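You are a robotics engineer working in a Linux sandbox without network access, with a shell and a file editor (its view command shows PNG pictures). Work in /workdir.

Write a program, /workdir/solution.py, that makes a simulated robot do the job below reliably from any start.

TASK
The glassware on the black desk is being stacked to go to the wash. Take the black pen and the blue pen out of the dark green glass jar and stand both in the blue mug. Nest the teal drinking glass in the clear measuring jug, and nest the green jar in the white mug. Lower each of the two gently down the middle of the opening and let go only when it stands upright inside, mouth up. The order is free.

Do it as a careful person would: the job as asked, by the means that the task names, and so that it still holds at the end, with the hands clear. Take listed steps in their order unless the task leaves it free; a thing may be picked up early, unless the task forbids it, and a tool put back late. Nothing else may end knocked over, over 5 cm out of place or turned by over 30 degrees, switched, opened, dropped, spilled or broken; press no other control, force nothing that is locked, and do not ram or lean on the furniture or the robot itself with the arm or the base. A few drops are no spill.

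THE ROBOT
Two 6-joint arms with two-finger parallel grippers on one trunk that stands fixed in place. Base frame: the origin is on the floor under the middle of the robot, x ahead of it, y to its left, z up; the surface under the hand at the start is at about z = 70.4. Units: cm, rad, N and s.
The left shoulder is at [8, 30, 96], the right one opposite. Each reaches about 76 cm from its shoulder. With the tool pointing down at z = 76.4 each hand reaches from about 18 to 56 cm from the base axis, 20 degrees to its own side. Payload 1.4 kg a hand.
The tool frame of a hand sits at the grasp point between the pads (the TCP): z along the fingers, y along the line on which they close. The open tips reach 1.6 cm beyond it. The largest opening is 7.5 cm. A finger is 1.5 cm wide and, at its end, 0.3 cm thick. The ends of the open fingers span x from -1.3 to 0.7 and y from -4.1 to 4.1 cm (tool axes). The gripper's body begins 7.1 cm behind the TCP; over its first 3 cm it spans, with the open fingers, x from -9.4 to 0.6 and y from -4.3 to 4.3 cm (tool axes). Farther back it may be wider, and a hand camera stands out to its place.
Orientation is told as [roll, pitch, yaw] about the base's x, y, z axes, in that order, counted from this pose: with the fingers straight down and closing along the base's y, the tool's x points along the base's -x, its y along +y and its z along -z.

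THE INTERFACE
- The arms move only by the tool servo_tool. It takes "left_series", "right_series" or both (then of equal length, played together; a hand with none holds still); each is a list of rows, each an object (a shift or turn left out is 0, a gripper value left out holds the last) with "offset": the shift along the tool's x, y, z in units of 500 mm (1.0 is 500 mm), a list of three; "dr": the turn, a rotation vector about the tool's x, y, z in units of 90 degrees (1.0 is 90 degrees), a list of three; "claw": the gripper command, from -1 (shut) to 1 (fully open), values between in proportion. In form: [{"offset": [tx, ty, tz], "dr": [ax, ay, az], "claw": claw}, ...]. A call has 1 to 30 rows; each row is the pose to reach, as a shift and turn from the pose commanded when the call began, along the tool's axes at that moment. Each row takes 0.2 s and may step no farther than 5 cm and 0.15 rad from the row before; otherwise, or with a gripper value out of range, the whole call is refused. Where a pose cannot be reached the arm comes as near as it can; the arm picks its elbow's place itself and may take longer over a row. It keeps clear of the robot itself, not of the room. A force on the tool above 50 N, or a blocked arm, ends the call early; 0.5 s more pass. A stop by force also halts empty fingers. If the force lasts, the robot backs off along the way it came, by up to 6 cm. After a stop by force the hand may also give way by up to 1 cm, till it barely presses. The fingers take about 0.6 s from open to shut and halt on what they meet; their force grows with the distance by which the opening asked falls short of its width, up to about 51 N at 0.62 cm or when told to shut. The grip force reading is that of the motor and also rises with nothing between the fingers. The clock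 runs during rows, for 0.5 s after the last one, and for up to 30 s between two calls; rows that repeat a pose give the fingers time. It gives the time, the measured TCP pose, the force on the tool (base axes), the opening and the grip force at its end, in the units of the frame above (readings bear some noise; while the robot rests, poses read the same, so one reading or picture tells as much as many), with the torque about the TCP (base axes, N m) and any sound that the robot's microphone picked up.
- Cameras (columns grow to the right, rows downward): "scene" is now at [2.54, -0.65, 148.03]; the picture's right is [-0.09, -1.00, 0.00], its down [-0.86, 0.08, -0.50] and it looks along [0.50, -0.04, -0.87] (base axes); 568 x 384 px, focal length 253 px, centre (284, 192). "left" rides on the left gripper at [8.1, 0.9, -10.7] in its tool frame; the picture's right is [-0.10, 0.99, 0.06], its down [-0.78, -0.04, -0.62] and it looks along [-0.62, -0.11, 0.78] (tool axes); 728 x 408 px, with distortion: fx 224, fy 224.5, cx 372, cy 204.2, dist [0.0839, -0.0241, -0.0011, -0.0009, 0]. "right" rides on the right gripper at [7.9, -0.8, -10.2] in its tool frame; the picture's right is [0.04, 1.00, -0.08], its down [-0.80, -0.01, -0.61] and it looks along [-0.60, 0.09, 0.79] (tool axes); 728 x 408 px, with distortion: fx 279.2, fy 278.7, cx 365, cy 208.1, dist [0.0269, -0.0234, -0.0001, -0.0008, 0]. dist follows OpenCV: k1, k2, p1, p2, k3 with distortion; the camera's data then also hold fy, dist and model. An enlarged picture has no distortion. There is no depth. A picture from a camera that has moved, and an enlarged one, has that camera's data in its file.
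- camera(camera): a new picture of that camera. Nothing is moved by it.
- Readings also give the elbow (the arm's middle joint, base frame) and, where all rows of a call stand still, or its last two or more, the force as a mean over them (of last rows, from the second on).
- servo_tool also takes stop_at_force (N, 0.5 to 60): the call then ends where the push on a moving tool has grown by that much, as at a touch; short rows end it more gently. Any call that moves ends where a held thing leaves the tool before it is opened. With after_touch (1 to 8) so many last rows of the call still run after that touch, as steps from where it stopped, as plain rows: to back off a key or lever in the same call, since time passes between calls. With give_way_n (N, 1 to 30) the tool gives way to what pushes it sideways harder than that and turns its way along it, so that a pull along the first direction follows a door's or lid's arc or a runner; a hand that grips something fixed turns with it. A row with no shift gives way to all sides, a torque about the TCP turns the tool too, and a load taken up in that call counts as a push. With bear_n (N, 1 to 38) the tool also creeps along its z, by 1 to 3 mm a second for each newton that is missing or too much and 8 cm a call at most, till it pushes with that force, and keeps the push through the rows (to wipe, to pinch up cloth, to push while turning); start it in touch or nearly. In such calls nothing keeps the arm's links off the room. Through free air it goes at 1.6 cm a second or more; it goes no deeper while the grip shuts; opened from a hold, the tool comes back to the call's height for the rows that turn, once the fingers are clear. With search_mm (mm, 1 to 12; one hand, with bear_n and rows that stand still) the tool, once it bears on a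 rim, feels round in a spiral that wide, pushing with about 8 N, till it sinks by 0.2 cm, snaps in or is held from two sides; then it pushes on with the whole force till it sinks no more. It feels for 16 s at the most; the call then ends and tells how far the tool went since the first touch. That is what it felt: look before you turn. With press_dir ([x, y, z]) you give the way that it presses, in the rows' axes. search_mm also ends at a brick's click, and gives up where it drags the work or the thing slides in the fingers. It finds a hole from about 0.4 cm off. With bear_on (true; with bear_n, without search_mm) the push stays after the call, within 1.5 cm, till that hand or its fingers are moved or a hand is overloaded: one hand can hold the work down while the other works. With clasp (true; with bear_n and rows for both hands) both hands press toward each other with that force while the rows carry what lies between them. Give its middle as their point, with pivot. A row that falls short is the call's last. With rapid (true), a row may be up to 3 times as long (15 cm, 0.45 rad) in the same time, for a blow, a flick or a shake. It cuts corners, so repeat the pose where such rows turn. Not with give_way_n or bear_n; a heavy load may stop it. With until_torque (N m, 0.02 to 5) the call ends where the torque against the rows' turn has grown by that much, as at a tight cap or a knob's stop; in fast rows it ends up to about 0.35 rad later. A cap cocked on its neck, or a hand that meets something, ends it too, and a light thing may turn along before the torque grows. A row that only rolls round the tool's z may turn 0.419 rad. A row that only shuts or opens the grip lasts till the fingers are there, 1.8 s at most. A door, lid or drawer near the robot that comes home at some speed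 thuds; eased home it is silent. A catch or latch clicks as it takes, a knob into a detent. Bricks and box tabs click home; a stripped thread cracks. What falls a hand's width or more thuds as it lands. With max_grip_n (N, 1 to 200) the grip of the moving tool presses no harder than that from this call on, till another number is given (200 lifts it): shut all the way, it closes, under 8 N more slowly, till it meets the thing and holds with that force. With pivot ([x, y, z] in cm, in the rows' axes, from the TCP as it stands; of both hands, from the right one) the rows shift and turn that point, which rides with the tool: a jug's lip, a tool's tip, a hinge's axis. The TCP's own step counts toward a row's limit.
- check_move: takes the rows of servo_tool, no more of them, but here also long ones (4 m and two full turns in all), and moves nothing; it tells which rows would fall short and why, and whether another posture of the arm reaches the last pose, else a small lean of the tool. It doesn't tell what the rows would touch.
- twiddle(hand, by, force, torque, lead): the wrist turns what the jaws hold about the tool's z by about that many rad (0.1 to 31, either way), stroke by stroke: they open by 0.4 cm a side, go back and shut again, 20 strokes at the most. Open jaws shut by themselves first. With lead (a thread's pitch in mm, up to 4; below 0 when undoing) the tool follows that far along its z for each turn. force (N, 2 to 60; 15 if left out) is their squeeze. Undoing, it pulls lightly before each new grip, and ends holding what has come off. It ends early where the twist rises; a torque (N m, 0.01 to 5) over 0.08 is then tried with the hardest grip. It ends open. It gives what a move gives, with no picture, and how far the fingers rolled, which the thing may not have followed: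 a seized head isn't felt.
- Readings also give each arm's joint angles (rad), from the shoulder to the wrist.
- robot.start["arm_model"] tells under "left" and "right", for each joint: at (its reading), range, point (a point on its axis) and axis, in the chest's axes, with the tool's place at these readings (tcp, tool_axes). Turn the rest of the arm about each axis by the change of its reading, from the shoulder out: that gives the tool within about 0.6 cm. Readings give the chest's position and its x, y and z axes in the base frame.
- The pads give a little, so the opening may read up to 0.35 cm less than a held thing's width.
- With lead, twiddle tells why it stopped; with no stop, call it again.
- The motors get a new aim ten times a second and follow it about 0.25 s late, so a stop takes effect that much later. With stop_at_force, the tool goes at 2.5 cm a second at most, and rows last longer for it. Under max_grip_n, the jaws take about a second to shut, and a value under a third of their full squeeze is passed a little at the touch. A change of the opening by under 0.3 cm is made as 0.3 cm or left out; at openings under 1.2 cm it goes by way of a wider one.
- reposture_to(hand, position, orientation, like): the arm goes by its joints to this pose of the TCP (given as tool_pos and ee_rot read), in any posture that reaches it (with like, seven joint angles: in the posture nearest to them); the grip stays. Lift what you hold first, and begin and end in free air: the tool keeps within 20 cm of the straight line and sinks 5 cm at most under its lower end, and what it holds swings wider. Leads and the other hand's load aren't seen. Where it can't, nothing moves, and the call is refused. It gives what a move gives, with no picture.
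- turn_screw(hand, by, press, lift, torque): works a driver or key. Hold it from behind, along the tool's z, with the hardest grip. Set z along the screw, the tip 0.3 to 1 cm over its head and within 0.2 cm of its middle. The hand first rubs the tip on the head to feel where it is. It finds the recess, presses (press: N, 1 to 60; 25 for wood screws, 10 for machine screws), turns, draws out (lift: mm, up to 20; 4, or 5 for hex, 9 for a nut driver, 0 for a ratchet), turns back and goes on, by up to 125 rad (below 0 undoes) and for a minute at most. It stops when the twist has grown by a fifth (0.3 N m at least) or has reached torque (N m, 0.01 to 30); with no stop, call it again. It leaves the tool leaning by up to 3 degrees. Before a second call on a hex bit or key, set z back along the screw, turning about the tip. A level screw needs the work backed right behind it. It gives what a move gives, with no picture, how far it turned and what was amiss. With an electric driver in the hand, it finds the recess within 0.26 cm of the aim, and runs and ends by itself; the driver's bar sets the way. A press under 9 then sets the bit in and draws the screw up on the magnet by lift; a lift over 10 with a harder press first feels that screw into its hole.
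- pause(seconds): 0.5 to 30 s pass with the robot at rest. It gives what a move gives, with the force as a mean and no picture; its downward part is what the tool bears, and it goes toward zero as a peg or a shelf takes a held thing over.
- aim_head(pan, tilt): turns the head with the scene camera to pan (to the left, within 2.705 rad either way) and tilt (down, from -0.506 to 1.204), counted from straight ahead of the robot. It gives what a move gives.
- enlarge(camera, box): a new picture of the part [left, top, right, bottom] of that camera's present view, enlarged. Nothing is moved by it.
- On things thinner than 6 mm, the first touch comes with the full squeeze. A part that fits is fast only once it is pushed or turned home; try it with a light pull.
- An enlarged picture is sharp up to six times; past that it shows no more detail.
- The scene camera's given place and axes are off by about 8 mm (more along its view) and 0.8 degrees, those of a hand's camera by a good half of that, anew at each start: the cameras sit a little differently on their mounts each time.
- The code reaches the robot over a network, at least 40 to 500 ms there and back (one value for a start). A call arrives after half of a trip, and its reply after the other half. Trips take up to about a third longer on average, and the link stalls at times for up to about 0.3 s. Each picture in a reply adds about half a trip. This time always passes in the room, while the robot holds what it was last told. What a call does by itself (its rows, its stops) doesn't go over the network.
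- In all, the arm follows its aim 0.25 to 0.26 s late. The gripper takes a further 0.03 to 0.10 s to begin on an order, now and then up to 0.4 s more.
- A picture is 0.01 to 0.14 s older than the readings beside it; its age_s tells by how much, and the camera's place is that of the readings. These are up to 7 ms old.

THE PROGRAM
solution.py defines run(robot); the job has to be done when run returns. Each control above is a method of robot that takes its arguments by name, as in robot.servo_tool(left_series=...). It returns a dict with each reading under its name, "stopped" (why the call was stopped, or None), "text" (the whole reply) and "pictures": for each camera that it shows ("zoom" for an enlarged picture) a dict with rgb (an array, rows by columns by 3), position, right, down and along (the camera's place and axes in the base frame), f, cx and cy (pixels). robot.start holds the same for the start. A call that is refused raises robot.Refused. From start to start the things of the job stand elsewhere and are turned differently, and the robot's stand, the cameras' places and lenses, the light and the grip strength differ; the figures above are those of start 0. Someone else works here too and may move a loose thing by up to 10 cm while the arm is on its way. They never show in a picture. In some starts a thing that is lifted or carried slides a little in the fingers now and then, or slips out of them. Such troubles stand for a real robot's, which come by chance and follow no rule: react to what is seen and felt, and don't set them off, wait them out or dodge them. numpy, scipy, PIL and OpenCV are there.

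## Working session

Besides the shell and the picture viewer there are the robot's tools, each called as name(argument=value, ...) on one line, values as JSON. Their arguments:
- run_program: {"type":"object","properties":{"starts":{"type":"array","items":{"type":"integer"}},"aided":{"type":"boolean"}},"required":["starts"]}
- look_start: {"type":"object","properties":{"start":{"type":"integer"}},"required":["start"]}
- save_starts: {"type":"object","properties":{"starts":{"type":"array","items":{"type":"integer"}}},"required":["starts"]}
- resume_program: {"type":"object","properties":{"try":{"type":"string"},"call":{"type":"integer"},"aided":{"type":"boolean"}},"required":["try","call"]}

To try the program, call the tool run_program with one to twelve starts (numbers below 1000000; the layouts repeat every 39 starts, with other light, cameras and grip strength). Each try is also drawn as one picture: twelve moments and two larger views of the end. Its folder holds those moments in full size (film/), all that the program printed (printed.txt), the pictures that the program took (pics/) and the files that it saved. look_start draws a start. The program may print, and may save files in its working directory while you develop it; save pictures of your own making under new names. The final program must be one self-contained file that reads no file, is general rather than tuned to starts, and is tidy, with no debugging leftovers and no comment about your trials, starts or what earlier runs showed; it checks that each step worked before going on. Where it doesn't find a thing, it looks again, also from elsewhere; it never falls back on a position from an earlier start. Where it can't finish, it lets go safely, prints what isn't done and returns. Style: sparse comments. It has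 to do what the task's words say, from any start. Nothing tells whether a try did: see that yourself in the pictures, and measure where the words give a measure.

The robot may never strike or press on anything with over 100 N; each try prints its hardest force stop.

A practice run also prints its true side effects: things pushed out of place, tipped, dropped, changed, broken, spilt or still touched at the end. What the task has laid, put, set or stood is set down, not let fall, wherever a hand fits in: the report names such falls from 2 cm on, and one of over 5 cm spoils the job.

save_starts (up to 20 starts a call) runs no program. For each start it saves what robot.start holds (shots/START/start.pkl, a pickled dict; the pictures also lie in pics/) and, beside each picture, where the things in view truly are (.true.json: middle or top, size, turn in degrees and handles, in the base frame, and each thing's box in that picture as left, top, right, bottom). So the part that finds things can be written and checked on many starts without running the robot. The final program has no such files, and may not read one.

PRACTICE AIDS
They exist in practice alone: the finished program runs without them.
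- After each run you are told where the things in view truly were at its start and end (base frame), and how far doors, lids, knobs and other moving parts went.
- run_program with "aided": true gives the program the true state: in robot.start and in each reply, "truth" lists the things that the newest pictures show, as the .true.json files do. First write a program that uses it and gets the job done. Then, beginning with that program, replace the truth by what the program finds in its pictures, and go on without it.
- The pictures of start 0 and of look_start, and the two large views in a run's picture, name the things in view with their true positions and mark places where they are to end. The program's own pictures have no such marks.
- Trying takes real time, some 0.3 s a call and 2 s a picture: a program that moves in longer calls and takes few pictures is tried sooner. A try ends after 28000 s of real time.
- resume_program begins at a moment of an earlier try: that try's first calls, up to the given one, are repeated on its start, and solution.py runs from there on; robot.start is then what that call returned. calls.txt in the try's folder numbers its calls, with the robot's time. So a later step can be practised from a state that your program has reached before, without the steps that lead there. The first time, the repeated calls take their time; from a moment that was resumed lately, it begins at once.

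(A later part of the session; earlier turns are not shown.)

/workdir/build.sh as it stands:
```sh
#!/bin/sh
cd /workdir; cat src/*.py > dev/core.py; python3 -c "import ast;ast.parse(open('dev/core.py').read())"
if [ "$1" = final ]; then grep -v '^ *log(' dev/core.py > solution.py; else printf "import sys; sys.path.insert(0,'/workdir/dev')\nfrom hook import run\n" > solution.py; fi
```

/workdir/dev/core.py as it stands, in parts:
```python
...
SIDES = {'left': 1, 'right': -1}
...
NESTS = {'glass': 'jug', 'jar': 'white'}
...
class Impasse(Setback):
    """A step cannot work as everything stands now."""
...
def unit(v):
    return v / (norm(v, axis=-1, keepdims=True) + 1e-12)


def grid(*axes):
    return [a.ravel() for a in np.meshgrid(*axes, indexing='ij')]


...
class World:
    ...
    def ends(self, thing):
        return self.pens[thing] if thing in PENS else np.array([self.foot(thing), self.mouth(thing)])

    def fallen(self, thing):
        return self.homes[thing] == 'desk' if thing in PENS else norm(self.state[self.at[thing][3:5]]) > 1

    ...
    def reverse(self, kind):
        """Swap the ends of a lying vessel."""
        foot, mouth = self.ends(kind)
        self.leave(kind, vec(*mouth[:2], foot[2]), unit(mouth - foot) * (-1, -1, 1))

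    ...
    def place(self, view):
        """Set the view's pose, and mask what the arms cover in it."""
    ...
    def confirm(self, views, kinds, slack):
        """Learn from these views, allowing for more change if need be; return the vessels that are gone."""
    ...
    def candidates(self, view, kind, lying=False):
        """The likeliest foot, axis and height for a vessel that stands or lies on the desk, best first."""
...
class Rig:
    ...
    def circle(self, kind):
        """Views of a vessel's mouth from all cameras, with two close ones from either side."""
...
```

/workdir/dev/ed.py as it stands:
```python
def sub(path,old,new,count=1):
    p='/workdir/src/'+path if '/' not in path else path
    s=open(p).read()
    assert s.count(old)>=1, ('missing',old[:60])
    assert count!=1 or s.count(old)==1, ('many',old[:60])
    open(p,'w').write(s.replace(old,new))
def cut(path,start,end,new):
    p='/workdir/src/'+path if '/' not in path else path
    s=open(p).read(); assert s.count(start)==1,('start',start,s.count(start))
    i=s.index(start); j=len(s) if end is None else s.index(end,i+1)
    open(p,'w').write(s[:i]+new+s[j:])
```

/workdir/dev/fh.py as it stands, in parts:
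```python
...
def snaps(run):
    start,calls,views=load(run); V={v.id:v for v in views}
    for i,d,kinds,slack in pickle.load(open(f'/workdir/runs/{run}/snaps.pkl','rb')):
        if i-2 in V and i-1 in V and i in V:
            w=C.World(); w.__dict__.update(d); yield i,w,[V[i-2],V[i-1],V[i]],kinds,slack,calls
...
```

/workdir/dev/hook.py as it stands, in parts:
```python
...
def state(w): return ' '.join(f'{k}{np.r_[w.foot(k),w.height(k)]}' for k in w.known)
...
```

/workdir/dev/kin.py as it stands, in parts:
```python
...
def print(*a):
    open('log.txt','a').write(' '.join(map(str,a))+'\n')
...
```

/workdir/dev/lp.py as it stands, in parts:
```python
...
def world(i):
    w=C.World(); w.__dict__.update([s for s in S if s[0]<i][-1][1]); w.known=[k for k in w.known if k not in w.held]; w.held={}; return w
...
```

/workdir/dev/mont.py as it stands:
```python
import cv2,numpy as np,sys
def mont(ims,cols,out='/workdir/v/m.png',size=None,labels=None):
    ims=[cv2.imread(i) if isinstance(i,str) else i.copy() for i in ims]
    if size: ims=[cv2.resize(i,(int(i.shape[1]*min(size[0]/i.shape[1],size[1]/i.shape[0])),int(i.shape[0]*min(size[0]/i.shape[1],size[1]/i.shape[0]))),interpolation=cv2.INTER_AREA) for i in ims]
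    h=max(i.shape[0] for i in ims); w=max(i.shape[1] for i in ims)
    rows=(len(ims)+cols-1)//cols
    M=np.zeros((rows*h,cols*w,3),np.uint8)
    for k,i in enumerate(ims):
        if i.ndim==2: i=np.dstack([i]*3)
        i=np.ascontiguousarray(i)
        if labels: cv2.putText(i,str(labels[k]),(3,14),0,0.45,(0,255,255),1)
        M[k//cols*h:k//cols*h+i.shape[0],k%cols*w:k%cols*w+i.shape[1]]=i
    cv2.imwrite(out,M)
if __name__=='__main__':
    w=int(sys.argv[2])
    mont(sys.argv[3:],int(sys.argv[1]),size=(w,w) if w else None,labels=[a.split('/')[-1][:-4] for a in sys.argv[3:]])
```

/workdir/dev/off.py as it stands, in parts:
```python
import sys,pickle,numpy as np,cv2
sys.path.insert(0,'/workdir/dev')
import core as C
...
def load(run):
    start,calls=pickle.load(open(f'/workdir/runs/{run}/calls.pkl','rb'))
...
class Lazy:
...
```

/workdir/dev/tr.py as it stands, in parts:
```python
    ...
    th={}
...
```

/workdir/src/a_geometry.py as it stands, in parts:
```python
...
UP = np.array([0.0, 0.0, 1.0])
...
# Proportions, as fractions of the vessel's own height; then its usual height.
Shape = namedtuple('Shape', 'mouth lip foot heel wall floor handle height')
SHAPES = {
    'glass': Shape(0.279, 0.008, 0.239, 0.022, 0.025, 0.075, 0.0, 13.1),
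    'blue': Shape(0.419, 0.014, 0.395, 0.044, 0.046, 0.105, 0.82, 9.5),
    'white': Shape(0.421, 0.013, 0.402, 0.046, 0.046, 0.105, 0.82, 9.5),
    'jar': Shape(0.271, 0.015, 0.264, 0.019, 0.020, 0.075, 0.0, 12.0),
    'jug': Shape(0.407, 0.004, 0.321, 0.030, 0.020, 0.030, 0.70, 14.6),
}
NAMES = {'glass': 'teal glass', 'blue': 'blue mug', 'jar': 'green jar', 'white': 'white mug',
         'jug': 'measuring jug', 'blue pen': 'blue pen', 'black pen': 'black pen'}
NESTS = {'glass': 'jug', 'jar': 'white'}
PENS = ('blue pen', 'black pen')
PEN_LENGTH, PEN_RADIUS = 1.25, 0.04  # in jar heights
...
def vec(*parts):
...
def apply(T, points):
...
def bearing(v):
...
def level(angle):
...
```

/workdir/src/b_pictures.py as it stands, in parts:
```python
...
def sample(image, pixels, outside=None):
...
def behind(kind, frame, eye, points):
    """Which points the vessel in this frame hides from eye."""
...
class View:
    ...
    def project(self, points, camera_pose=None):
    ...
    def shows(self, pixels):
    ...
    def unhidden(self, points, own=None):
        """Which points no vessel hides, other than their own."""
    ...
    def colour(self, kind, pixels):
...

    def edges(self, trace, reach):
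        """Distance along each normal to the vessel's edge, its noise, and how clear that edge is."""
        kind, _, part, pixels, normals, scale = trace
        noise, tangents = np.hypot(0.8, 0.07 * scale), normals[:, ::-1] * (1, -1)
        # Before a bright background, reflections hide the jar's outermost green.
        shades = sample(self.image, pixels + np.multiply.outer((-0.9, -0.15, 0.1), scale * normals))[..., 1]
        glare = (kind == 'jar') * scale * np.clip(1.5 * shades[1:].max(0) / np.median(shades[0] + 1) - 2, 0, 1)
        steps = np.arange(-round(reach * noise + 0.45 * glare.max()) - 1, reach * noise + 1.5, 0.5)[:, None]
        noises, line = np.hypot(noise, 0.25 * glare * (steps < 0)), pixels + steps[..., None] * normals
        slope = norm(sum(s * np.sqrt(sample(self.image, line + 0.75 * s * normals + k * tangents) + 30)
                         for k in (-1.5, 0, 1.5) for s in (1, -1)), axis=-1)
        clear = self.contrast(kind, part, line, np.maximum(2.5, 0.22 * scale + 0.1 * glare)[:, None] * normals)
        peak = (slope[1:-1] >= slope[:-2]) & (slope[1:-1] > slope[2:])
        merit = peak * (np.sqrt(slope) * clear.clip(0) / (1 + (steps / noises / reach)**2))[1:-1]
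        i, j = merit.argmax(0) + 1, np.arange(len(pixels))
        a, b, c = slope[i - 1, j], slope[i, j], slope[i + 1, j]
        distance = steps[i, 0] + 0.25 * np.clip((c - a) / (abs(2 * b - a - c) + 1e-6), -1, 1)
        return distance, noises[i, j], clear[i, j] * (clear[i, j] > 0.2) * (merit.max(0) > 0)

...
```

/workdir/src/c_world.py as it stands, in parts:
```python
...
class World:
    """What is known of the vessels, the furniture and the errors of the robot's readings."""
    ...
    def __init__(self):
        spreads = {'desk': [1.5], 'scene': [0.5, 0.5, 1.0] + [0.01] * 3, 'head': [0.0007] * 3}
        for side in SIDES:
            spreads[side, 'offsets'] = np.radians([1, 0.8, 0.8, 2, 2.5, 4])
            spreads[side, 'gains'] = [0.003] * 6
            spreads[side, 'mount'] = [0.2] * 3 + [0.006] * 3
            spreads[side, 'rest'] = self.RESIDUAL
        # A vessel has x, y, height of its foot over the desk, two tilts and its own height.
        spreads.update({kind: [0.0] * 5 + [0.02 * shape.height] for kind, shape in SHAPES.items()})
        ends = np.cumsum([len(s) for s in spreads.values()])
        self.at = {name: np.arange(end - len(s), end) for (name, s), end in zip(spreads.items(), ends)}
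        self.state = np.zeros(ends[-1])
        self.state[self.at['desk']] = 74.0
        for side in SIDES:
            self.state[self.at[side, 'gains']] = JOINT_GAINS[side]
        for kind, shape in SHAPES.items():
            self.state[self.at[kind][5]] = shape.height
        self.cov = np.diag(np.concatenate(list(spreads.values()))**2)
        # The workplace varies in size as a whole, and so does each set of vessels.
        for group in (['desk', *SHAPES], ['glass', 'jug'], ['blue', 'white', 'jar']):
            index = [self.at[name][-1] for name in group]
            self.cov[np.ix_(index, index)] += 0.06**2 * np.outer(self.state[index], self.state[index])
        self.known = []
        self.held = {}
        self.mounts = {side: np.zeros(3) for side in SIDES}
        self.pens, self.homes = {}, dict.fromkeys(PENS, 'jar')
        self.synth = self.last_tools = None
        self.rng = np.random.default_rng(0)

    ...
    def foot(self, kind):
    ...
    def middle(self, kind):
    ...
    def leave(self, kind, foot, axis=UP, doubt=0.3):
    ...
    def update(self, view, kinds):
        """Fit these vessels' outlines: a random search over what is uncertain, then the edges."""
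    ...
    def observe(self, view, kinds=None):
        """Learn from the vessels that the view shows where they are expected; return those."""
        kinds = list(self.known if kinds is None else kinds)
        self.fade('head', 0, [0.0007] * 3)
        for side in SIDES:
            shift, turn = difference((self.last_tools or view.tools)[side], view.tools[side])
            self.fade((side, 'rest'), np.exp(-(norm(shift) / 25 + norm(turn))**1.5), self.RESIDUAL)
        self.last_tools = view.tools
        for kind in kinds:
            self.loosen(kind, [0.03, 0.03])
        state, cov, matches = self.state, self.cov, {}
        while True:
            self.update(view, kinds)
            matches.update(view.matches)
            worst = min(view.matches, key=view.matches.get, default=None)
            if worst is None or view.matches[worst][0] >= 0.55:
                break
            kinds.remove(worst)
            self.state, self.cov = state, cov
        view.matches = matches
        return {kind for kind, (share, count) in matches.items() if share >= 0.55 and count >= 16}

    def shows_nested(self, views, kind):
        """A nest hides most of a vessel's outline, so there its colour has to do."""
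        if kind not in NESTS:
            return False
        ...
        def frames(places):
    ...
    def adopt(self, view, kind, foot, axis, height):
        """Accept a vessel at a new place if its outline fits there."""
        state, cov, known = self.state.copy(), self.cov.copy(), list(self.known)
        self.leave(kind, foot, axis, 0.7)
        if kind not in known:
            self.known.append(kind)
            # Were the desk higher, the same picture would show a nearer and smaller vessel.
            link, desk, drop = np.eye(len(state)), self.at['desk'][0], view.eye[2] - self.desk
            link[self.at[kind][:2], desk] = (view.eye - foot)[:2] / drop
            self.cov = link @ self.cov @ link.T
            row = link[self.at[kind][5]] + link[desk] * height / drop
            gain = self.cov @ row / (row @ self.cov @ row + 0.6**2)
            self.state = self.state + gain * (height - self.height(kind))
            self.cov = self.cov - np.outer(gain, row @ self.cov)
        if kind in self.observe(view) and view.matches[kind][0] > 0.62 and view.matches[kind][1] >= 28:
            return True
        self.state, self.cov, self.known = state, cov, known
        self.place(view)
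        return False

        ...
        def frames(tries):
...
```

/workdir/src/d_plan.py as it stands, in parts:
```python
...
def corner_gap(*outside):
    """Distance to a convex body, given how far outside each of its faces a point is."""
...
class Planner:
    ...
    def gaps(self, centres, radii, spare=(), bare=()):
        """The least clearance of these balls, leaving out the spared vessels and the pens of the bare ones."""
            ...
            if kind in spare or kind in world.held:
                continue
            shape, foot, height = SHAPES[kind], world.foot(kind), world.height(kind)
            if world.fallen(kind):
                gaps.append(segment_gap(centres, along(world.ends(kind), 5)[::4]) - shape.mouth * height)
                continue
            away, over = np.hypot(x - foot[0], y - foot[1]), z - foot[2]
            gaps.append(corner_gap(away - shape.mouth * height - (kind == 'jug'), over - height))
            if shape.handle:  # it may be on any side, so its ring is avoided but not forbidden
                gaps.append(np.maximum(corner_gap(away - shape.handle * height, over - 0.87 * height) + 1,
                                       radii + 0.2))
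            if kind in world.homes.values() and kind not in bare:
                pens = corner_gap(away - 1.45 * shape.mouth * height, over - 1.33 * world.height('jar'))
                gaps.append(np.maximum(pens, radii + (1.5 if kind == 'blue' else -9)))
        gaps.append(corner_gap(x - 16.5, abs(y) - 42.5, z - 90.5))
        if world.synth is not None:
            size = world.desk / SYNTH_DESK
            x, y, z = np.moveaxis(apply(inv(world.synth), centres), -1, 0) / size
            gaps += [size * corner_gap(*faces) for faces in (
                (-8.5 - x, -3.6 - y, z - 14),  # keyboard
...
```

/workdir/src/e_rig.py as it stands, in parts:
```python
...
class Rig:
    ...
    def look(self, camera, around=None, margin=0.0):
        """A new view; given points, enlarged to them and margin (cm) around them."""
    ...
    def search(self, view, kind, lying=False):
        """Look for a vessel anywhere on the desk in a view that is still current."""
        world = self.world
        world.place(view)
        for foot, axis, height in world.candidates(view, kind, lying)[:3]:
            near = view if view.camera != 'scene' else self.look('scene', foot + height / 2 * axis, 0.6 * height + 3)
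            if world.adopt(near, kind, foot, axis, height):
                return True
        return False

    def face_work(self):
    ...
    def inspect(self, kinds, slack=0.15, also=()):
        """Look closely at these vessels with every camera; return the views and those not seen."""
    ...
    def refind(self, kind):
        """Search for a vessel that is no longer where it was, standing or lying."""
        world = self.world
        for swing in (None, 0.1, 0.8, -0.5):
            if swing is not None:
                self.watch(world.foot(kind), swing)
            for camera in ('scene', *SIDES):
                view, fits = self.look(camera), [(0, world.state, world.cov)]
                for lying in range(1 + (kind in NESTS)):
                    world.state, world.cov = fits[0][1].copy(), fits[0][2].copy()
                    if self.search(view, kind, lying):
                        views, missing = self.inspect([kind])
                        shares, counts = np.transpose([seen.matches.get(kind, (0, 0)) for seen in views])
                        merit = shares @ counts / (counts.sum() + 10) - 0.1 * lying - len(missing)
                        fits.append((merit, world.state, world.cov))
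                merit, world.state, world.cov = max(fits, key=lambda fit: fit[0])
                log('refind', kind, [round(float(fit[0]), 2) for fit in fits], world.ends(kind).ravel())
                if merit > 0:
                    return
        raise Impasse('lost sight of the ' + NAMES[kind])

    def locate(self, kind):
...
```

```bash
cd /workdir; cat > /tmp/e.py <<'E'
import sys; sys.path.insert(0,'/workdir/dev')
from ed import *
sub('a_geometry.py',"""PENS = ('blue pen', 'black pen')""","""HANDLE_WAYS = np.arange(48) * np.pi / 24
PENS = ('blue pen', 'black pen')""")
sub('b_pictures.py',"""    def edges(self, trace, reach):""",'''    def handle_evidence(self, kind):
        """For each way that a vessel's handle may point, how much speaks for it or against it."""
        shape, frame = SHAPES[kind], self.frames[kind]
        radii = shape.mouth + (shape.handle - shape.mouth) * np.c_[[0.35, 0.6, 0.8, 0.87, 0.83]]
        points = apply(frame, level(HANDLE_WAYS)[:, None] * radii + vec(0, 0, [0.83, 0.8, 0.7, 0.58, 0.46]))
        pixels = self.project(points)
        shown = (self.shows(pixels) & self.unhidden(points)
                 & ~behind(kind, frame, self.eye, 2 * points - self.eye))
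        values = self.colour(kind, pixels)
        ridge = np.min([np.where(np.roll(shown, step, 0), values - np.roll(values, step, 0), 0.5)
                        for step in (2, -2)], 0)
        return ((ridge.clip(0, 1) - 0.25) * shown).mean(1)

    def edges(self, trace, reach):''')
sub('c_world.py',"""        view.matches = matches
        return {kind for kind, (share, count) in matches.items() if share >= 0.55 and count >= 16}
""","""        view.matches = matches
        seen = {kind for kind, (share, count) in matches.items() if share >= 0.55 and count >= 16}
        for kind in seen & set(self.handles):
            self.handles[kind] = 0.9 * self.handles[kind] + view.handle_evidence(kind)
        return seen
""")
sub('c_world.py',"""        self.held = {}
""","""        self.held = {}
        self.handles = {kind: 0 * HANDLE_WAYS for kind, shape in SHAPES.items() if shape.handle}
""")
E
python3 /tmp/e.py; sh build.sh; cat > dev/hd.py <<'E'
from off import *
import glob,os
C.log=lambda *a:None
for d in sorted(sum((glob.glob('/workdir/runs/'+a) for a in sys.argv[1:]),[])):
    if not os.path.exists(d+'/snaps.pkl'): continue
    start,calls=pickle.load(open(d+'/calls.pkl','rb')); S=pickle.load(open(d+'/snaps.pkl','rb')); V=Lazy(calls)
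    w=C.World(); w.__dict__.update({k:v for k,v in S[0][1].items() if k!='handles'}); out=[]
    tr=[t for c in calls[:30] for t in c[2].get('truth',[]) if t.get('handles') and t['name'] in('mug','measuring jug')]
    if not tr: continue
    for i,c in enumerate(calls[:S[0][0]]):
        if c[0]=='enlarge': w.observe(V[i+1])
    for k,o in w.handles.items():
        t=min(tr,key=lambda t:C.norm(t['centre']-w.middle(k))); a=C.bearing(t['handles'][0]-w.foot(k)); e=(C.HANDLE_WAYS-a+np.pi)%(2*np.pi)-np.pi
        out.append('%s %4.0f %.1f/%.1f'%(k[0],np.degrees(e[o.argmax()]),o[abs(e)<.3].max(),o[abs(e)>.4].max()))
    print(d[-11:],*out,flush=True)
E
export OMP_NUM_THREADS=1 OPENBLAS_NUM_THREADS=1; (python3 dev/hd.py '01[789]*' > /tmp/a & python3 dev/hd.py '02[02345]*' > /tmp/b; wait); cat /tmp/a /tmp/b
```

```text
017_start11 b    2 0.5/0.1 w    4 1.4/0.0 j   74 -0.1/0.0
017_start30 b -142 -0.7/0.3 w   -7 1.0/-0.1 j    6 0.4/0.0
/018_start1 b    6 0.3/-0.3 w   -8 0.8/0.0 j    1 0.5/-0.1
018_start17 b   -0 0.3/-0.5 w    3 1.4/-0.3 j    4 0.9/0.1
018_start21 b  114 -0.3/0.0 w    6 1.1/0.1 j  154 0.0/0.1
018_start36 b   -0 0.5/0.0 w   -4 0.7/-0.1 j   42 -0.2/0.0
/018_start8 b   -0 0.6/-0.1 w    1 0.6/0.3 j    4 0.6/0.1
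/018_start9 b    5 0.3/-0.1 w   -2 0.4/-0.4 j   -1 0.9/0.7
020_start12 b   10 0.5/-0.5 w   -9 1.9/-0.2 j    6 0.8/-0.2
020_start13 b   13 0.0/-0.3 w    8 0.7/-0.4 j    7 0.8/0.1
020_start14 b   -2 0.9/-0.3 w   -2 1.5/-0.5 j   -7 0.5/0.4
/020_start4 b   -0 0.8/-0.0 w    2 1.2/-0.3 j   -8 0.4/0.2
/020_start5 b    3 0.1/-0.6 w   -1 1.0/-0.3 j   -4 0.3/-0.0
/020_start7 b    1 0.1/0.0 w    0 0.6/-0.3 j   -3 1.0/0.2
022_start22 b    0 0.7/-0.6 w   -1 1.4/0.1 j    0 1.9/-0.1
022_start23 b    3 0.3/-0.6 w   -0 1.4/-0.5 j   -0 1.0/-0.2
024_start22 b    1 0.7/-0.5 w   -0 1.5/0.2 j    1 1.9/-0.1
024_start24 b    3 0.5/-0.2 w   -5 1.5/-0.3 j    4 0.9/-0.1
025_start26 b   -5 0.8/0.1 w   -5 0.3/-0.1 j   -3 1.4/-0.0
025_start28 b    6 0.8/-0.5 w   -8 0.8/-0.1 j  -10 0.6/0.2
```

```bash
cd /workdir; cat > dev/t1.py <<'E'
from off import *
import glob,os
C.log=lambda *a:None
R,Z=np.meshgrid(np.arange(.3,1,.005),np.arange(1.1,0,-.005)); A={k:[0,1e-6] for k in('blue','white','jug')}
for d in sorted(glob.glob('/workdir/runs/02[0245]*')):
    start,calls=pickle.load(open(d+'/calls.pkl','rb')); S=pickle.load(open(d+'/snaps.pkl','rb')); V=Lazy(calls)
    w=C.World(); w.__dict__.update({k:v for k,v in S[0][1].items() if k!='handles'})
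    tr=[t for c in calls[:30] for t in c[2].get('truth',[]) if t.get('handles') and t['name'] in('mug','measuring jug')]
    for i,c in enumerate(calls[:S[0][0]]):
        if c[0]=='enlarge':
            v=V[i+1]
            for k in w.observe(v)&set(A):
                t=min(tr,key=lambda t:C.norm(t['centre']-w.middle(k))); a=np.radians(t['yaw'])
                if abs(np.sin(a-C.bearing(v.eye-w.foot(k))))<.8: continue
                p=C.apply(v.frames[k],C.level(a)*R[...,None]+C.vec(0,0,Z)); px=v.project(p); s=v.shows(px)&v.unhidden(p,k)
                A[k][0]=A[k][0]+v.colour(k,px)*s; A[k][1]=A[k][1]+s
ims=[]
for k,(a,n) in A.items():
    m=a/n; m=(255*(m-m.min())/np.ptp(m)).astype(np.uint8); m=np.dstack([m]*3).copy(); sh=C.SHAPES[k]
    for r,z in zip(sh.mouth+(sh.handle-sh.mouth)*np.array([0.35, 0.6, 0.8, 0.87, 0.83]),[0.83, 0.8, 0.7, 0.58, 0.46]): cv2.circle(m,(int((r-.3)/.005),int((1.1-z)/.005)),1,(0,0,255),-1)
    m[::20,::20]=(0,255,0); ims.append(m)
cv2.imwrite('/workdir/v/m.png',cv2.resize(np.hstack(ims),None,fx=2,fy=2))
E
export OMP_NUM_THREADS=1 OPENBLAS_NUM_THREADS=1; python3 dev/t1.py
```

```text
(no output)
```

View /workdir/v/m.png

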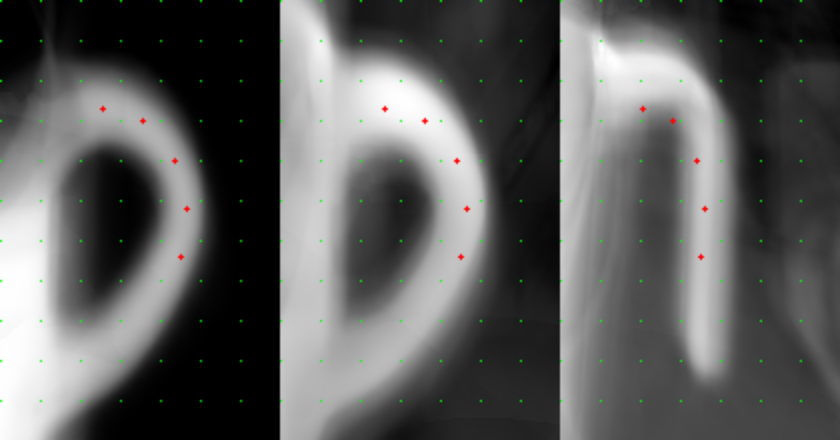

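```bash
cd /workdir; cat > /tmp/e.py <<'E'
import sys; sys.path.insert(0,'/workdir/dev')
from ed import *
sub('a_geometry.py',"wall floor handle height","wall floor height")
sub('a_geometry.py',"0.075, 0.0, ","0.075, ",0)
sub('a_geometry.py',"0.105, 0.82, ","0.105, ",0)
sub('a_geometry.py',"0.030, 0.70, 14.6),\n}\n","""0.030, 14.6),
}
MUG_HANDLE = np.array([(0.55, 0.84), (0.66, 0.79), (0.74, 0.68), (0.76, 0.55), (0.7, 0.39), (0.6, 0.25)])
JUG_HANDLE = np.array([(0.49, 0.91), (0.57, 0.9), (0.64, 0.85), (0.67, 0.7), (0.67, 0.5), (0.67, 0.3)])
HANDLES = {'blue': MUG_HANDLE, 'white': MUG_HANDLE, 'jug': JUG_HANDLE}  # radii and heights
HANDLE_WAYS = np.arange(48) * np.pi / 24
""")
sub('a_geometry.py',"""HANDLE_WAYS = np.arange(48) * np.pi / 24
PENS""","PENS")
sub('b_pictures.py',"""        shape, frame = SHAPES[kind], self.frames[kind]
        radii = shape.mouth + (shape.handle - shape.mouth) * np.c_[[0.35, 0.6, 0.8, 0.87, 0.83]]
        points = apply(frame, level(HANDLE_WAYS)[:, None] * radii + vec(0, 0, [0.83, 0.8, 0.7, 0.58, 0.46]))
""","""        frame, handle = self.frames[kind], HANDLES[kind]
        points = apply(frame, level(HANDLE_WAYS)[:, None] * handle[:, :1] + UP * handle[:, 1:])
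""")
sub('c_world.py',"{kind: 0 * HANDLE_WAYS for kind, shape in SHAPES.items() if shape.handle}","dict.fromkeys(HANDLES, 0 * HANDLE_WAYS)")
sub('c_world.py',"""        self.leave(kind, foot, axis, 0.7)
""","""        self.leave(kind, foot, axis, 0.7)
        if kind in HANDLES:
            self.handles[kind] = 0.3 * self.handles[kind]
""")
cut('d_plan.py',"            if shape.handle:","            if kind in world.homes.values()","""            if kind in HANDLES:
                (reach, top), odds = (HANDLES[kind].max(0) + 0.05) * height, world.handles[kind]
                if odds.max() < 1:  # while the handle may be on any side, its ring is avoided but not forbidden
                    gaps.append(np.maximum(corner_gap(away - reach, over - top) + 1, radii + 0.2))
                if odds.max() > 0.4:
                    out, aside = ((centres - foot) @ level(HANDLE_WAYS[odds.argmax()] + turn) for turn in (0, np.pi / 2))
                    gaps.append(corner_gap(abs(out - reach / 2) - reach / 2 + 1, abs(aside) - 0.3, over - top + 1) - 1)
""")
E
python3 /tmp/e.py; sh build.sh; grep -n 'shape.handle\|\.handle\b' src/*.py; export OMP_NUM_THREADS=1 OPENBLAS_NUM_THREADS=1; sed -i 's/calls\[:S\[0\]\[0\]\]/calls[:S[1][0]]/' dev/hd.py; (python3 dev/hd.py '01[789]*' > /tmp/a & python3 dev/hd.py '02[05]*' > /tmp/b; wait); cat /tmp/a /tmp/b
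```

```text
017_start11 b    2 0.6/0.0 w    4 1.0/0.0 j   52 0.0/0.2
017_start30 b -142 -0.5/0.3 w   -7 1.4/0.0 j   -2 0.4/0.0
/018_start1 b    6 0.2/-0.3 w   -8 0.6/0.0 j    1 0.6/-0.2
018_start17 b    0 0.5/-0.4 w    3 0.9/-0.2 j   -3 2.1/-0.3
018_start21 b  -59 -0.3/0.1 w    6 1.4/-0.0 j   -4 0.2/-0.1
018_start36 b   -0 0.7/-0.0 w    3 0.1/-0.2 j    5 0.5/-0.0
/018_start8 b    0 0.4/-0.0 w    1 0.5/0.2 j   -3 0.9/-0.1
/018_start9 b    5 0.3/-0.1 w   -2 0.3/-0.4 j   -1 1.1/0.3
020_start12 b    3 0.5/-0.4 w   -9 1.3/-0.1 j    6 2.3/-0.1
020_start13 b   13 0.1/-0.2 w    1 0.4/-0.3 j    7 1.2/-0.2
020_start14 b   -2 0.8/-0.3 w   -2 1.1/-0.5 j    0 0.7/-0.1
/020_start4 b   -0 0.6/0.0 w    2 1.1/-0.3 j   -0 0.9/0.2
/020_start5 b    3 0.5/-0.6 w   -2 1.2/-0.3 j   -4 0.6/-0.1
/020_start7 b -164 -0.1/0.1 w    0 0.6/-0.4 j   -3 1.2/0.0
025_start26 b   -5 1.0/0.1 w   -5 0.2/-0.1 j    5 2.1/-0.2
025_start28 b    6 0.4/-0.4 w   -8 0.7/-0.2 j   -3 0.8/-0.0
```

```bash
cd /workdir; cat > /tmp/e.py <<'E'
import sys; sys.path.insert(0,'/workdir/dev')
from ed import *
sub('d_plan.py',"""                if odds.max() < 1:  # while the handle may be on any side, its ring is avoided but not forbidden
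                    gaps.append(np.maximum(corner_gap(away - reach, over - top) + 1, radii + 0.2))
                if odds.max() > 0.4:
""","""                # The whole ring is avoided, and the side on which the handle was seen is forbidden.
                gaps.append(np.maximum(corner_gap(away - reach, over - top) + 1.5, radii + 0.8))
                if odds.max() > 0.5:
""")
sub('b_pictures.py',"(ridge.clip(0, 1) - 0.25)","(ridge.clip(0, 1) - 0.2)")
E
python3 /tmp/e.py; sh build.sh; sh dev/lg.sh 025_start26 111 166 150| grep -v -e nudge -e route -e 'saved' -e 'obs #1[3-4]' | awk '!/obs #/ || !s[$2]++' | cut -c1-130; cd runs/025_start26/v; ls | sed -n '40,75p' | tr '\n' ' '
```

```text
 obs #111 scene f1260 glass:.67/9 jug:.77/48 d71.53
 obs #112 right f1042 glass:.56/18 blue:.93/42 white:1.00/25 jar:.77/13 jug:.77/48 d71.57 [0.6 0.3 0.2 0.5 0.1 0.3]
 obs #113 left f699 glass:.64/25 jug:.71/48 d71.55 [0.2 0.1 0.1 -0.8 0.7 0.6]
 obs #114 scene f1265 glass:.44/27 blue:1.00/20 jug:.93/15 d71.55
 obs #115 right f1163 glass:.67/18 blue:.93/42 jar:.58/31 jug:.70/33 d71.55 [0.6 0.3 0.3 0.4 0.2 0.3]
 obs #116 left f1235 glass:.60/48 jar:.50/12 d71.55 [0.1 -0. 0.3 -0.8 0.7 0.7]
 . #116 confirm ['glass'] 0 (np.float64(0.5638297872340425), [])
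 . #116 confirm ['glass'] 0.5 (np.float64(0.6402127659574468), [])
 obs #119 scene f567 glass:.56/48 blue:.93/46 white:.67/48 jar:.85/48 jug:.77/48 d71.54
 . #119 fallen glass 31 52.447236449420224 left [0.29 0.51 -0.81] [53.95 41.84 71.54]
 settled #121 left [-0.17 -0.02 -0.18] [0.2 0.1 0.1] F [-1.8, -0.5, 1.2]
 obs #122 scene f1265 blue:.90/29 jar:1.00/32 jug:.93/15 d71.54
 obs #123 right f1163 glass:.38/24 blue:.93/56 jar:.73/37 jug:.75/28 d71.54 [0.7 -0.4 0.5 -0. -0.1 0.2]
 obs #124 left f417 glass:.82/22 d71.58 [0.6 -0.6 0.7 0. 0.1 -0.]
 . #124 confirm ['glass'] 0 (np.float64(0.574468085106383), [])
 . #124 confirm ['glass'] 0.5 (np.float64(0.595), [])
 . #124 confirm ['glass'] 1 (np.float64(0.7108333333333334), [])
>> #124 the teal glass has been moved
 grip #126 left 7.5 -> 7.49 0.0
 obs #128 scene f1272 jug:.77/48 d71.56
 obs #129 right f1036 glass:.39/18 blue:.94/48 white:1.00/23 jar:.77/13 jug:.75/48 d71.56 [0.8 0.1 0.5 0.3 0.1 0.2]
 . #130 confirm ['jug'] 0 (np.float64(0.6827586206896552), [])
 . #130 confirm ['jug'] 0.5 (np.float64(0.6389655172413793), [])
 . #133 confirm ['glass'] 0 (np.float64(0.5913978494623656), [])
 . #133 confirm ['glass'] 0.5 (np.float64(0.5721505376344086), [])
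 . #133 confirm ['glass'] 1 (np.float64(0.5313978494623657), [])
 . #136 fallen glass 31 10.311950026910058 left [0.27 0.13 -0.95] None
 . #136 lay 60 70.80467038484333 [51.18 46.57 74.58 54.23 35.25 73.7]
 settled #137 left [0.11 -0.01 -0.21] [0.1 0.5 -0.5] F [-7.2, -0.5, 0.5]
 . #140 confirm ['glass'] 0 (np.float64(0.5555555555555556), [])
 . #140 confirm ['glass'] 0.5 (np.float64(0.6599999999999999), [])
 . #140 confirm ['glass'] 1 (np.float64(0.5662626262626262), [])
>> #140 the teal glass has been moved
 . #148 confirm ['glass'] 0 (np.float64(0.5543478260869565), [])
 . #148 confirm ['glass'] 0.5 (np.float64(0.5134782608695652), [])
 obs #151 scene f568 glass:.77/48 blue:.93/46 white:.69/48 jar:.88/48 jug:.77/48 d71.52
 . #151 fallen glass 31 74.74355496006628 left [0.32 0.51 -0.79] [53.78 41.5 71.52]
 settled #152 left [-0.05 0.19 -0.49] [0.2 0.5 -0.3] F [-10.3, 1.9, 1.3]
 obs #153 scene f1265 blue:.90/29 jar:1.00/30 jug:.94/16 d71.52
 obs #154 right f1171 glass:.62/24 blue:.91/56 jar:.73/41 jug:.68/28 d71.52 [1. -0.4 0.3 0.1 -0.2 0.2]
 obs #155 left f433 glass:.73/22 d71.51 [1. 0. 1.5 0.4 0.3 -0.5]
 settled #160 left [-0.17 0.24 -0.3] [0. 0.4 0.3] F [3.6, -5.6, 6.8]
 . #161 descend [0.43 -0.88 0.1] [1.1 -2.46 1.37] [6.3, -7.9, 3.5]
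 . #162 descend [-0.95 2.05 -1.28] [0.17 -0.3 0.03] [-7.0, 1.5, 2.1]
 . #163 descend [-0.54 0.28 -0.99] [-0.27 0.28 -0.7] [10.6, -1.9, -3.6]
 settled #165 left [0.03 -0. -0.12] [0. -0.3 -0.] F [-2.0, 0.8, -1.6]
 grip #166 left 0 -> 0.0 44.2
>> #166 the fingers missed the teal glass
082.jpg 083.jpg 086.jpg 088.jpg 089.jpg 090.jpg 111.jpg 112.jpg 113.jpg 114.jpg 115.jpg 116.jpg 119.jpg 122.jpg 123.jpg 124.jpg 128.jpg 129.jpg 130.jpg 131.jpg 132.jpg 133.jpg 136.jpg 138.jpg 139.jpg 140.jpg 143.jpg 144.jpg 145.jpg 146.jpg 147.jpg 148.jpg 151.jpg 153.jpg 154.jpg 155.jpg 
```

```bash
cd /workdir/runs/025_start26/v; python3 /workdir/dev/mont.py 3 480 081.jpg 083.jpg 116.jpg 119.jpg 124.jpg 155.jpg
```

```text
(no output)
```

View /workdir/v/m.png

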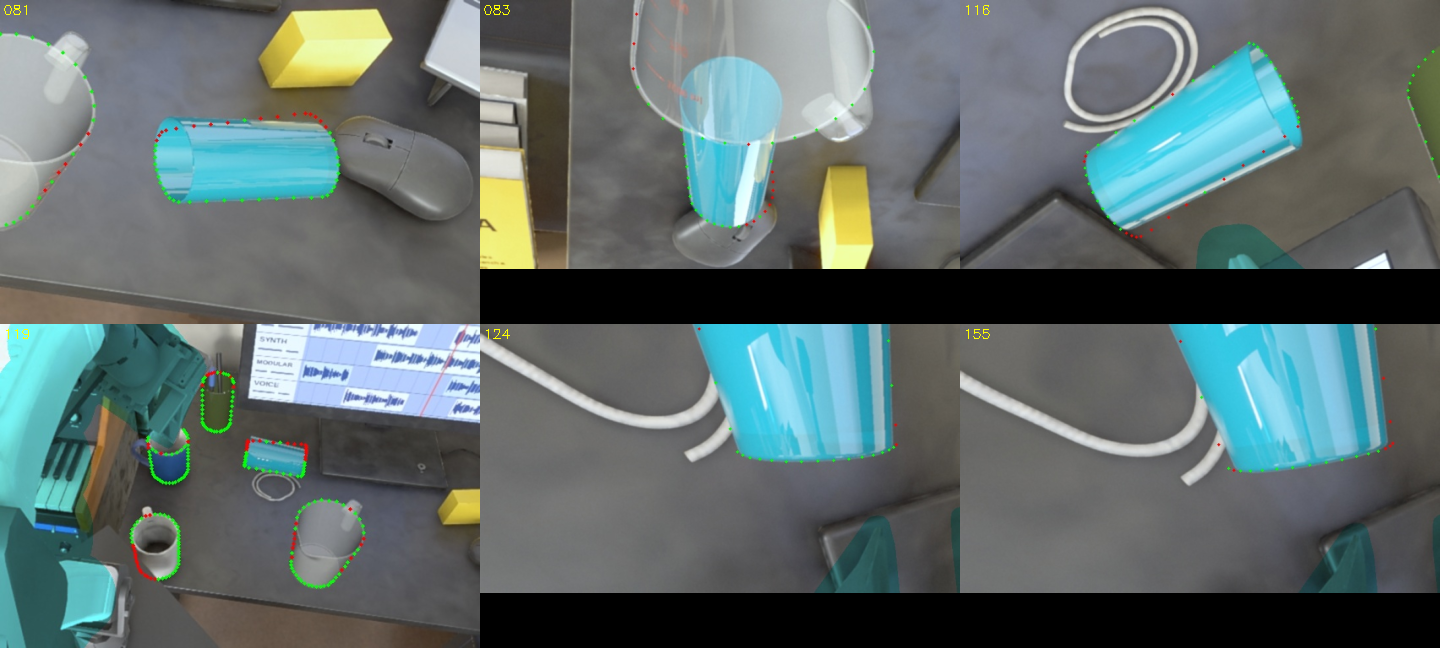

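```bash
cd /workdir/runs; python3 /workdir/dev/mont.py 3 480 022_start23/v/163.jpg 022_start23/v/167.jpg 022_start23/v/169.jpg 024_start24/v/440.jpg 024_start24/v/441.jpg 024_start24/v/442.jpg
```

```text
(no output)
```

View /workdir/v/m.png

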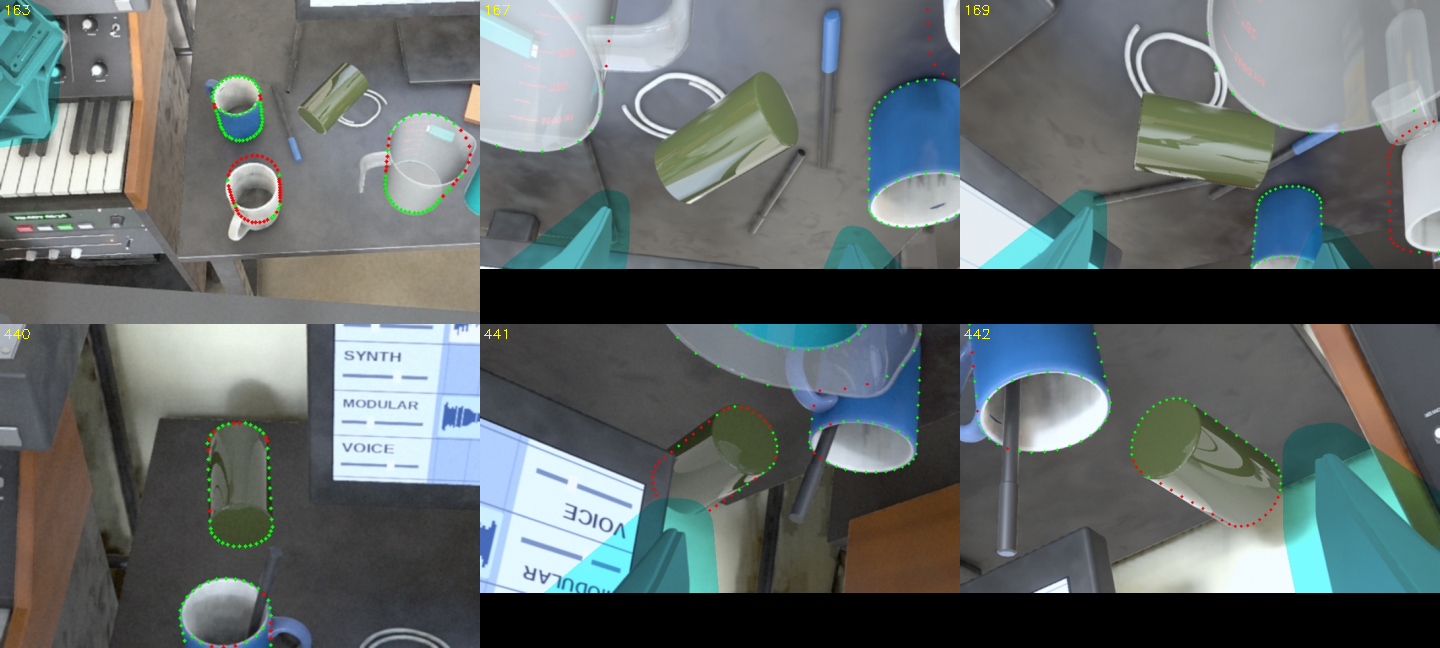

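```bash
cd /workdir; cat > /tmp/e.py <<'E'
import sys; sys.path.insert(0,'/workdir/dev')
from ed import *
sub('b_pictures.py',"""    def handle_evidence(self, kind):""",'''    def mouth_evidence(self, kind):
        """How much speaks for the mouth being at the supposed end: a base is evenly shaded, a hollow is not."""
        frame, (angles, radii) = self.frames[kind], grid(np.arange(16) * np.pi / 8, (0.3, 0.5, 0.7))
        eye = apply(inv(frame), [self.eye])[0]
        end = (eye[2] > 0.5) * UP
        points = apply(frame, level(angles) * SHAPES[kind].foot * radii[:, None] + end)
        pixels, facing = self.project(points), unit(eye - end)[2]
        shown = self.shows(pixels) & self.unhidden(points, kind)
        if shown.mean() < 0.7 or abs(facing) < 0.25:
            return 0.0
        shades = np.log(sample(cv2.blur(self.image[..., 1], (5, 5)), pixels)[shown] + 10)
        log('mouth', self.id, round(facing, 2), np.ptp(np.percentile(shades, (10, 90))).round(3))
        return facing * np.log(np.ptp(np.percentile(shades, (10, 90))) / 0.08 + 0.01)

    def handle_evidence(self, kind):''')
E
python3 /tmp/e.py; sh build.sh; cat > dev/t1.py <<'E'
from off import *
import copy
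C.log=lambda *a:print(*a[1:],end=' | ') if a[0]=='mouth' else 0
for run,kind,ids in (('022_start23','jar',(163,164,165,167,169)),('024_start24','jar',(440,441,442)),('022_start22','glass',(65,66,67,69,71)),('025_start26','glass',(81,82,83)),('025_start26','glass',(116,114,115,119,124))):
    start,calls=pickle.load(open(f'/workdir/runs/{run}/calls.pkl','rb')); V=Lazy(calls); S=pickle.load(open(f'/workdir/runs/{run}/snaps.pkl','rb'))
    w=C.World(); w.__dict__.update([s for s in S if s[0]<ids[0]][-1][1]); vs=[V[i] for i in ids if calls[i-1][0]=='enlarge']
    w.held={}; w.known=[k for k in w.known if k!=kind]
    for v in vs: w.observe(v)
    for v in vs:
        w.place(v); c=w.candidates(v,kind,1)
        if c: break
    else: print(run,'none'); continue
    w.known.append(kind); w.leave(kind,*c[0][:2],.7)
    for rev in (0,1):
        u=copy.deepcopy(w)
        if rev: u.reverse(kind)
        u.confirm(vs,[kind],.15); m=np.array([v.matches.get(kind,(0,0)) for v in vs])
        print('\n',run,kind,u.ends(kind)[:,:2].ravel().round(1),'match %.2f'%(m[:,0]@m[:,1]/m[:,1].sum()),end=' : '); print('%.2f'%sum(v.mouth_evidence(kind) for v in vs),end='')
E
export OMP_NUM_THREADS=1 OPENBLAS_NUM_THREADS=1; python3 dev/t1.py
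```

```text
 022_start23 jar [46.   2.3 54.4 -4.3] match 0.78 : 163 -0.31 0.114 | 164 -0.68 0.076 | 167 -0.37 0.104 | -0.18
 022_start23 jar [54.8 -4.4 46.3  2.1] match 0.75 : 163 0.36 0.3 | 164 0.71 0.079 | 167 0.42 0.122 | 0.66
 024_start24 jar [71.  21.4 82.3 24.4] match 0.64 : 440 -0.65 0.061 | 441 -0.78 0.05 | 442 -0.69 0.051 | 0.81
 024_start24 jar [82.5 24.2 71.1 21.5] match 0.57 : 440 0.68 0.072 | 441 0.79 0.089 | 442 0.73 0.046 | -0.36
 022_start22 glass [ 33.8 -15.8  43.1 -23.2] match 0.99 : 67 -0.38 0.133 | 71 -0.51 0.115 | -0.38
 022_start22 glass [ 43.2 -23.5  34.4 -15.6] match 0.62 : 67 0.43 0.121 | 71 0.54 0.096 | 0.28
 025_start26 glass [62.5  4.  53.6 11.7] match 0.90 : 81 0.42 0.151 | 0.27
 025_start26 glass [53.3 11.6 62.7  4.6] match 0.63 : 81 -0.42 0.179 | -0.34
 025_start26 glass [57.4 36.7 50.6 46.3] match 0.96 : 115 -0.42 0.204 | -0.39
 025_start26 glass [50.6 46.3 58.  37.2] match 0.63 : 115 0.39 0.32 | 0.54
```

```bash
cd /workdir; cat > /tmp/e.py <<'E'
import sys; sys.path.insert(0,'/workdir/dev')
from ed import *
cut('b_pictures.py',"    def mouth_evidence(self, kind):","    def handle_evidence","")
cut('e_rig.py',"            for camera in ('scene', *SIDES):\n                view, fits","        raise Impasse('lost sight","""            for camera in ('scene', *SIDES):
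                view, fits = self.look(camera), [(0, world.state, world.cov)]
                for lying in range(1 + (kind in NESTS)):
                    world.state, world.cov = fits[0][1].copy(), fits[0][2].copy()
                    if self.search(view, kind, lying):
                        views, missing = self.inspect([kind])
                        fits.append(rated(views, missing))
                        if lying:
                            world.reverse(kind)
                            fits.append(rated(views, world.confirm(views, [kind], 0.15)))
                merit, world.state, world.cov = max(fits, key=lambda fit: fit[0])
                log('refind', kind, [round(float(fit[0]), 2) for fit in fits], world.ends(kind).ravel())
                if merit > 0:
                    return
""")
sub('e_rig.py',"""        world = self.world
        for swing in (None, 0.1, 0.8, -0.5):""","""        world = self.world

        def rated(views, missing):
            shares, counts = np.transpose([seen.matches.get(kind, (0, 0)) for seen in views])
            merit = shares @ counts / (counts.sum() + 10) - 0.1 * world.fallen(kind) - len(missing)
            return merit, world.state.copy(), world.cov.copy()

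        for swing in (None, 0.1, 0.8, -0.5):""")
E
python3 /tmp/e.py; sh build.sh; grep 'pen #.*lean 90' runs/025_start26/log.txt runs/025_start28/log.txt runs/024_start24/log.txt | sed 's/runs.//; s/.log.txt: *pen//; s/  */ /g; s/lean 90//' | cut -c1-130 | awk '{n[$1]++; if(n[$1]<=9) print}'; cd runs/025_start26/v;  python3 /workdir/dev/mont.py 1 1300 p259_blac.jpg p280_blac.jpg p282_blac.jpg 2>/dev/null || ls p2*
```

```text
025_start26 #259 black pen 1.01 [71.38 43.63 72.09 60.17 33.83 72.09]  [(3.6, 25), (10.9, 22), (0.2, 12)] 0.9s
025_start26 #282 black pen 0.12 [71.49 43.29 71.84 60.28 33.49 71.84]  [(4.0, 25)] 0.0s
025_start26 #295 black pen 1.23 [71.42 43.69 72.17 60.28 33.84 72.17]  [(3.8, 25), (15.5, 22), (2.2, 25)] 0.9s
025_start26 #310 black pen 0.08 [71.42 43.58 72.06 60.28 33.74 72.06]  [(2.2, 25)] 0.0s
025_start26 #324 black pen 1.09 [60.4 34.22 72.21 71.91 43.61 72.21]  [(1.8, 25), (15.3, 22), (-0.8, 25)] 0.9s
025_start26 #340 black pen 0.11 [60.42 34.23 72.28 71.93 43.63 72.28]  [(3.2, 25)] 0.0s
025_start26 #451 black pen 0.72 [49.88 59.56 72.2 59.78 70.63 72.2 ]  [(-1.4, 19), (-2.9, 13), (-2.7, 25)] 0.9s
025_start26 #466 black pen 0.04 [50.08 59.45 72.32 59.99 70.51 72.32]  [(1.4, 25)] 0.0s
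025_start26 #483 black pen 0.97 [50.94 64.87 72.19 63.33 73.05 72.19]  [(-0.9, 19), (-0.7, 6), (0.2, 25)] 0.9s
025_start28 #427 black pen 1.05 [39.12 14.8 71.27 49.47 24.96 71.27]  [(6.1, 25), (4.7, 25), (4.8, 25)] 0.9s
025_start28 #465 black pen 1.27 [38.39 17.03 71.27 50.16 25.48 71.27]  [(7.0, 25), (4.8, 17), (6.1, 17)] 0.9s
025_start28 #494 black pen 1.20 [49.83 25.34 71.26 38.21 16.7 71.26]  [(5.8, 17), (14.1, 25), (4.1, 25)] 1.0s
024_start24 #213 blue pen 1.01 [61.72 18.03 69.92 55.52 4.72 69.92]  [(0.7, 13), (7.7, 13), (0.0, 0)] 0.9s
024_start24 #282 blue pen 1.05 [29.91 32.49 70.03 28.28 47.07 70.03]  [(5.0, 19), (0.0, 0), (-0.3, 25)] 0.8s
024_start24 #311 blue pen -0.00 [28.32 32.46 70.11 26.68 47.04 70.11]  [(3.6, 11)] 0.0s
024_start24 #330 blue pen 0.97 [28.87 42.03 70.05 30.19 27.42 70.05]  [(3.3, 25), (0.0, 0), (-0.0, 25)] 0.8s
024_start24 #341 blue pen -0.25 [27.84 41.72 70.25 29.17 27.11 70.25]  [(-2.1, 13)] 0.0s
024_start24 #365 blue pen 0.97 [28.88 42.03 70.06 30.11 27.42 70.06]  [(3.5, 25), (0.0, 0), (-0.7, 25)] 0.8s
024_start24 #375 blue pen -0.24 [28.46 41.95 70.11 29.7 27.33 70.11]  [(-5.2, 20)] 0.0s
024_start24 #525 blue pen 1.21 [63.85 17.05 70.11 55.23 5.2 70.11]  [(5.9, 16), (8.6, 17), (0.0, 0)] 1.0s
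024_start24 #545 blue pen 0.37 [63.67 16.92 70.32 55.05 5.07 70.32]  [(9.9, 23)] 0.0s
p207_blue.jpg
p222_blue.jpg
p227_blac.jpg
p237_blac.jpg
p248_blue.jpg
p259_blac.jpg
p264_blac.jpg
p273_blue.jpg
p282_blac.jpg
p295_blac.jpg
```

```bash
cd /workdir; cat > dev/t1.py <<'E'
from off import *
import glob,os
C.log=lambda *a:None
Y,X=np.meshgrid(np.arange(10,-110,-.25),np.arange(60,-25,-.25)); ims=[]
for d in ('025_start26','025_start28','024_start24','020_start4'):
    d='/workdir/runs/'+d
    start,calls=pickle.load(open(d+'/calls.pkl','rb')); S=pickle.load(open(d+'/snaps.pkl','rb')); V=Lazy(calls)
    w=C.World(); w.__dict__.update(S[0][1]); v=V[[i+1 for i,c in enumerate(calls) if c[0]=='camera'][-1]]; w.place(v)
    im=C.sample(v.image,v.project(C.apply(w.synth,C.vec(X,Y,0)*w.desk/C.SYNTH_DESK)),0); im=np.clip(400*(im[...,::-1]/255)**.7,0,255).astype(np.uint8).copy()
    im[::40,::4]=(0,255,0); im[::4,::40]=(0,255,0); ims.append(im)
cv2.imwrite('/workdir/v/m.png',np.vstack([np.hstack(ims[:2]),np.hstack(ims[2:])]))
E
export OMP_NUM_THREADS=1 OPENBLAS_NUM_THREADS=1; python3 dev/t1.py
```

```text
(no output)
```

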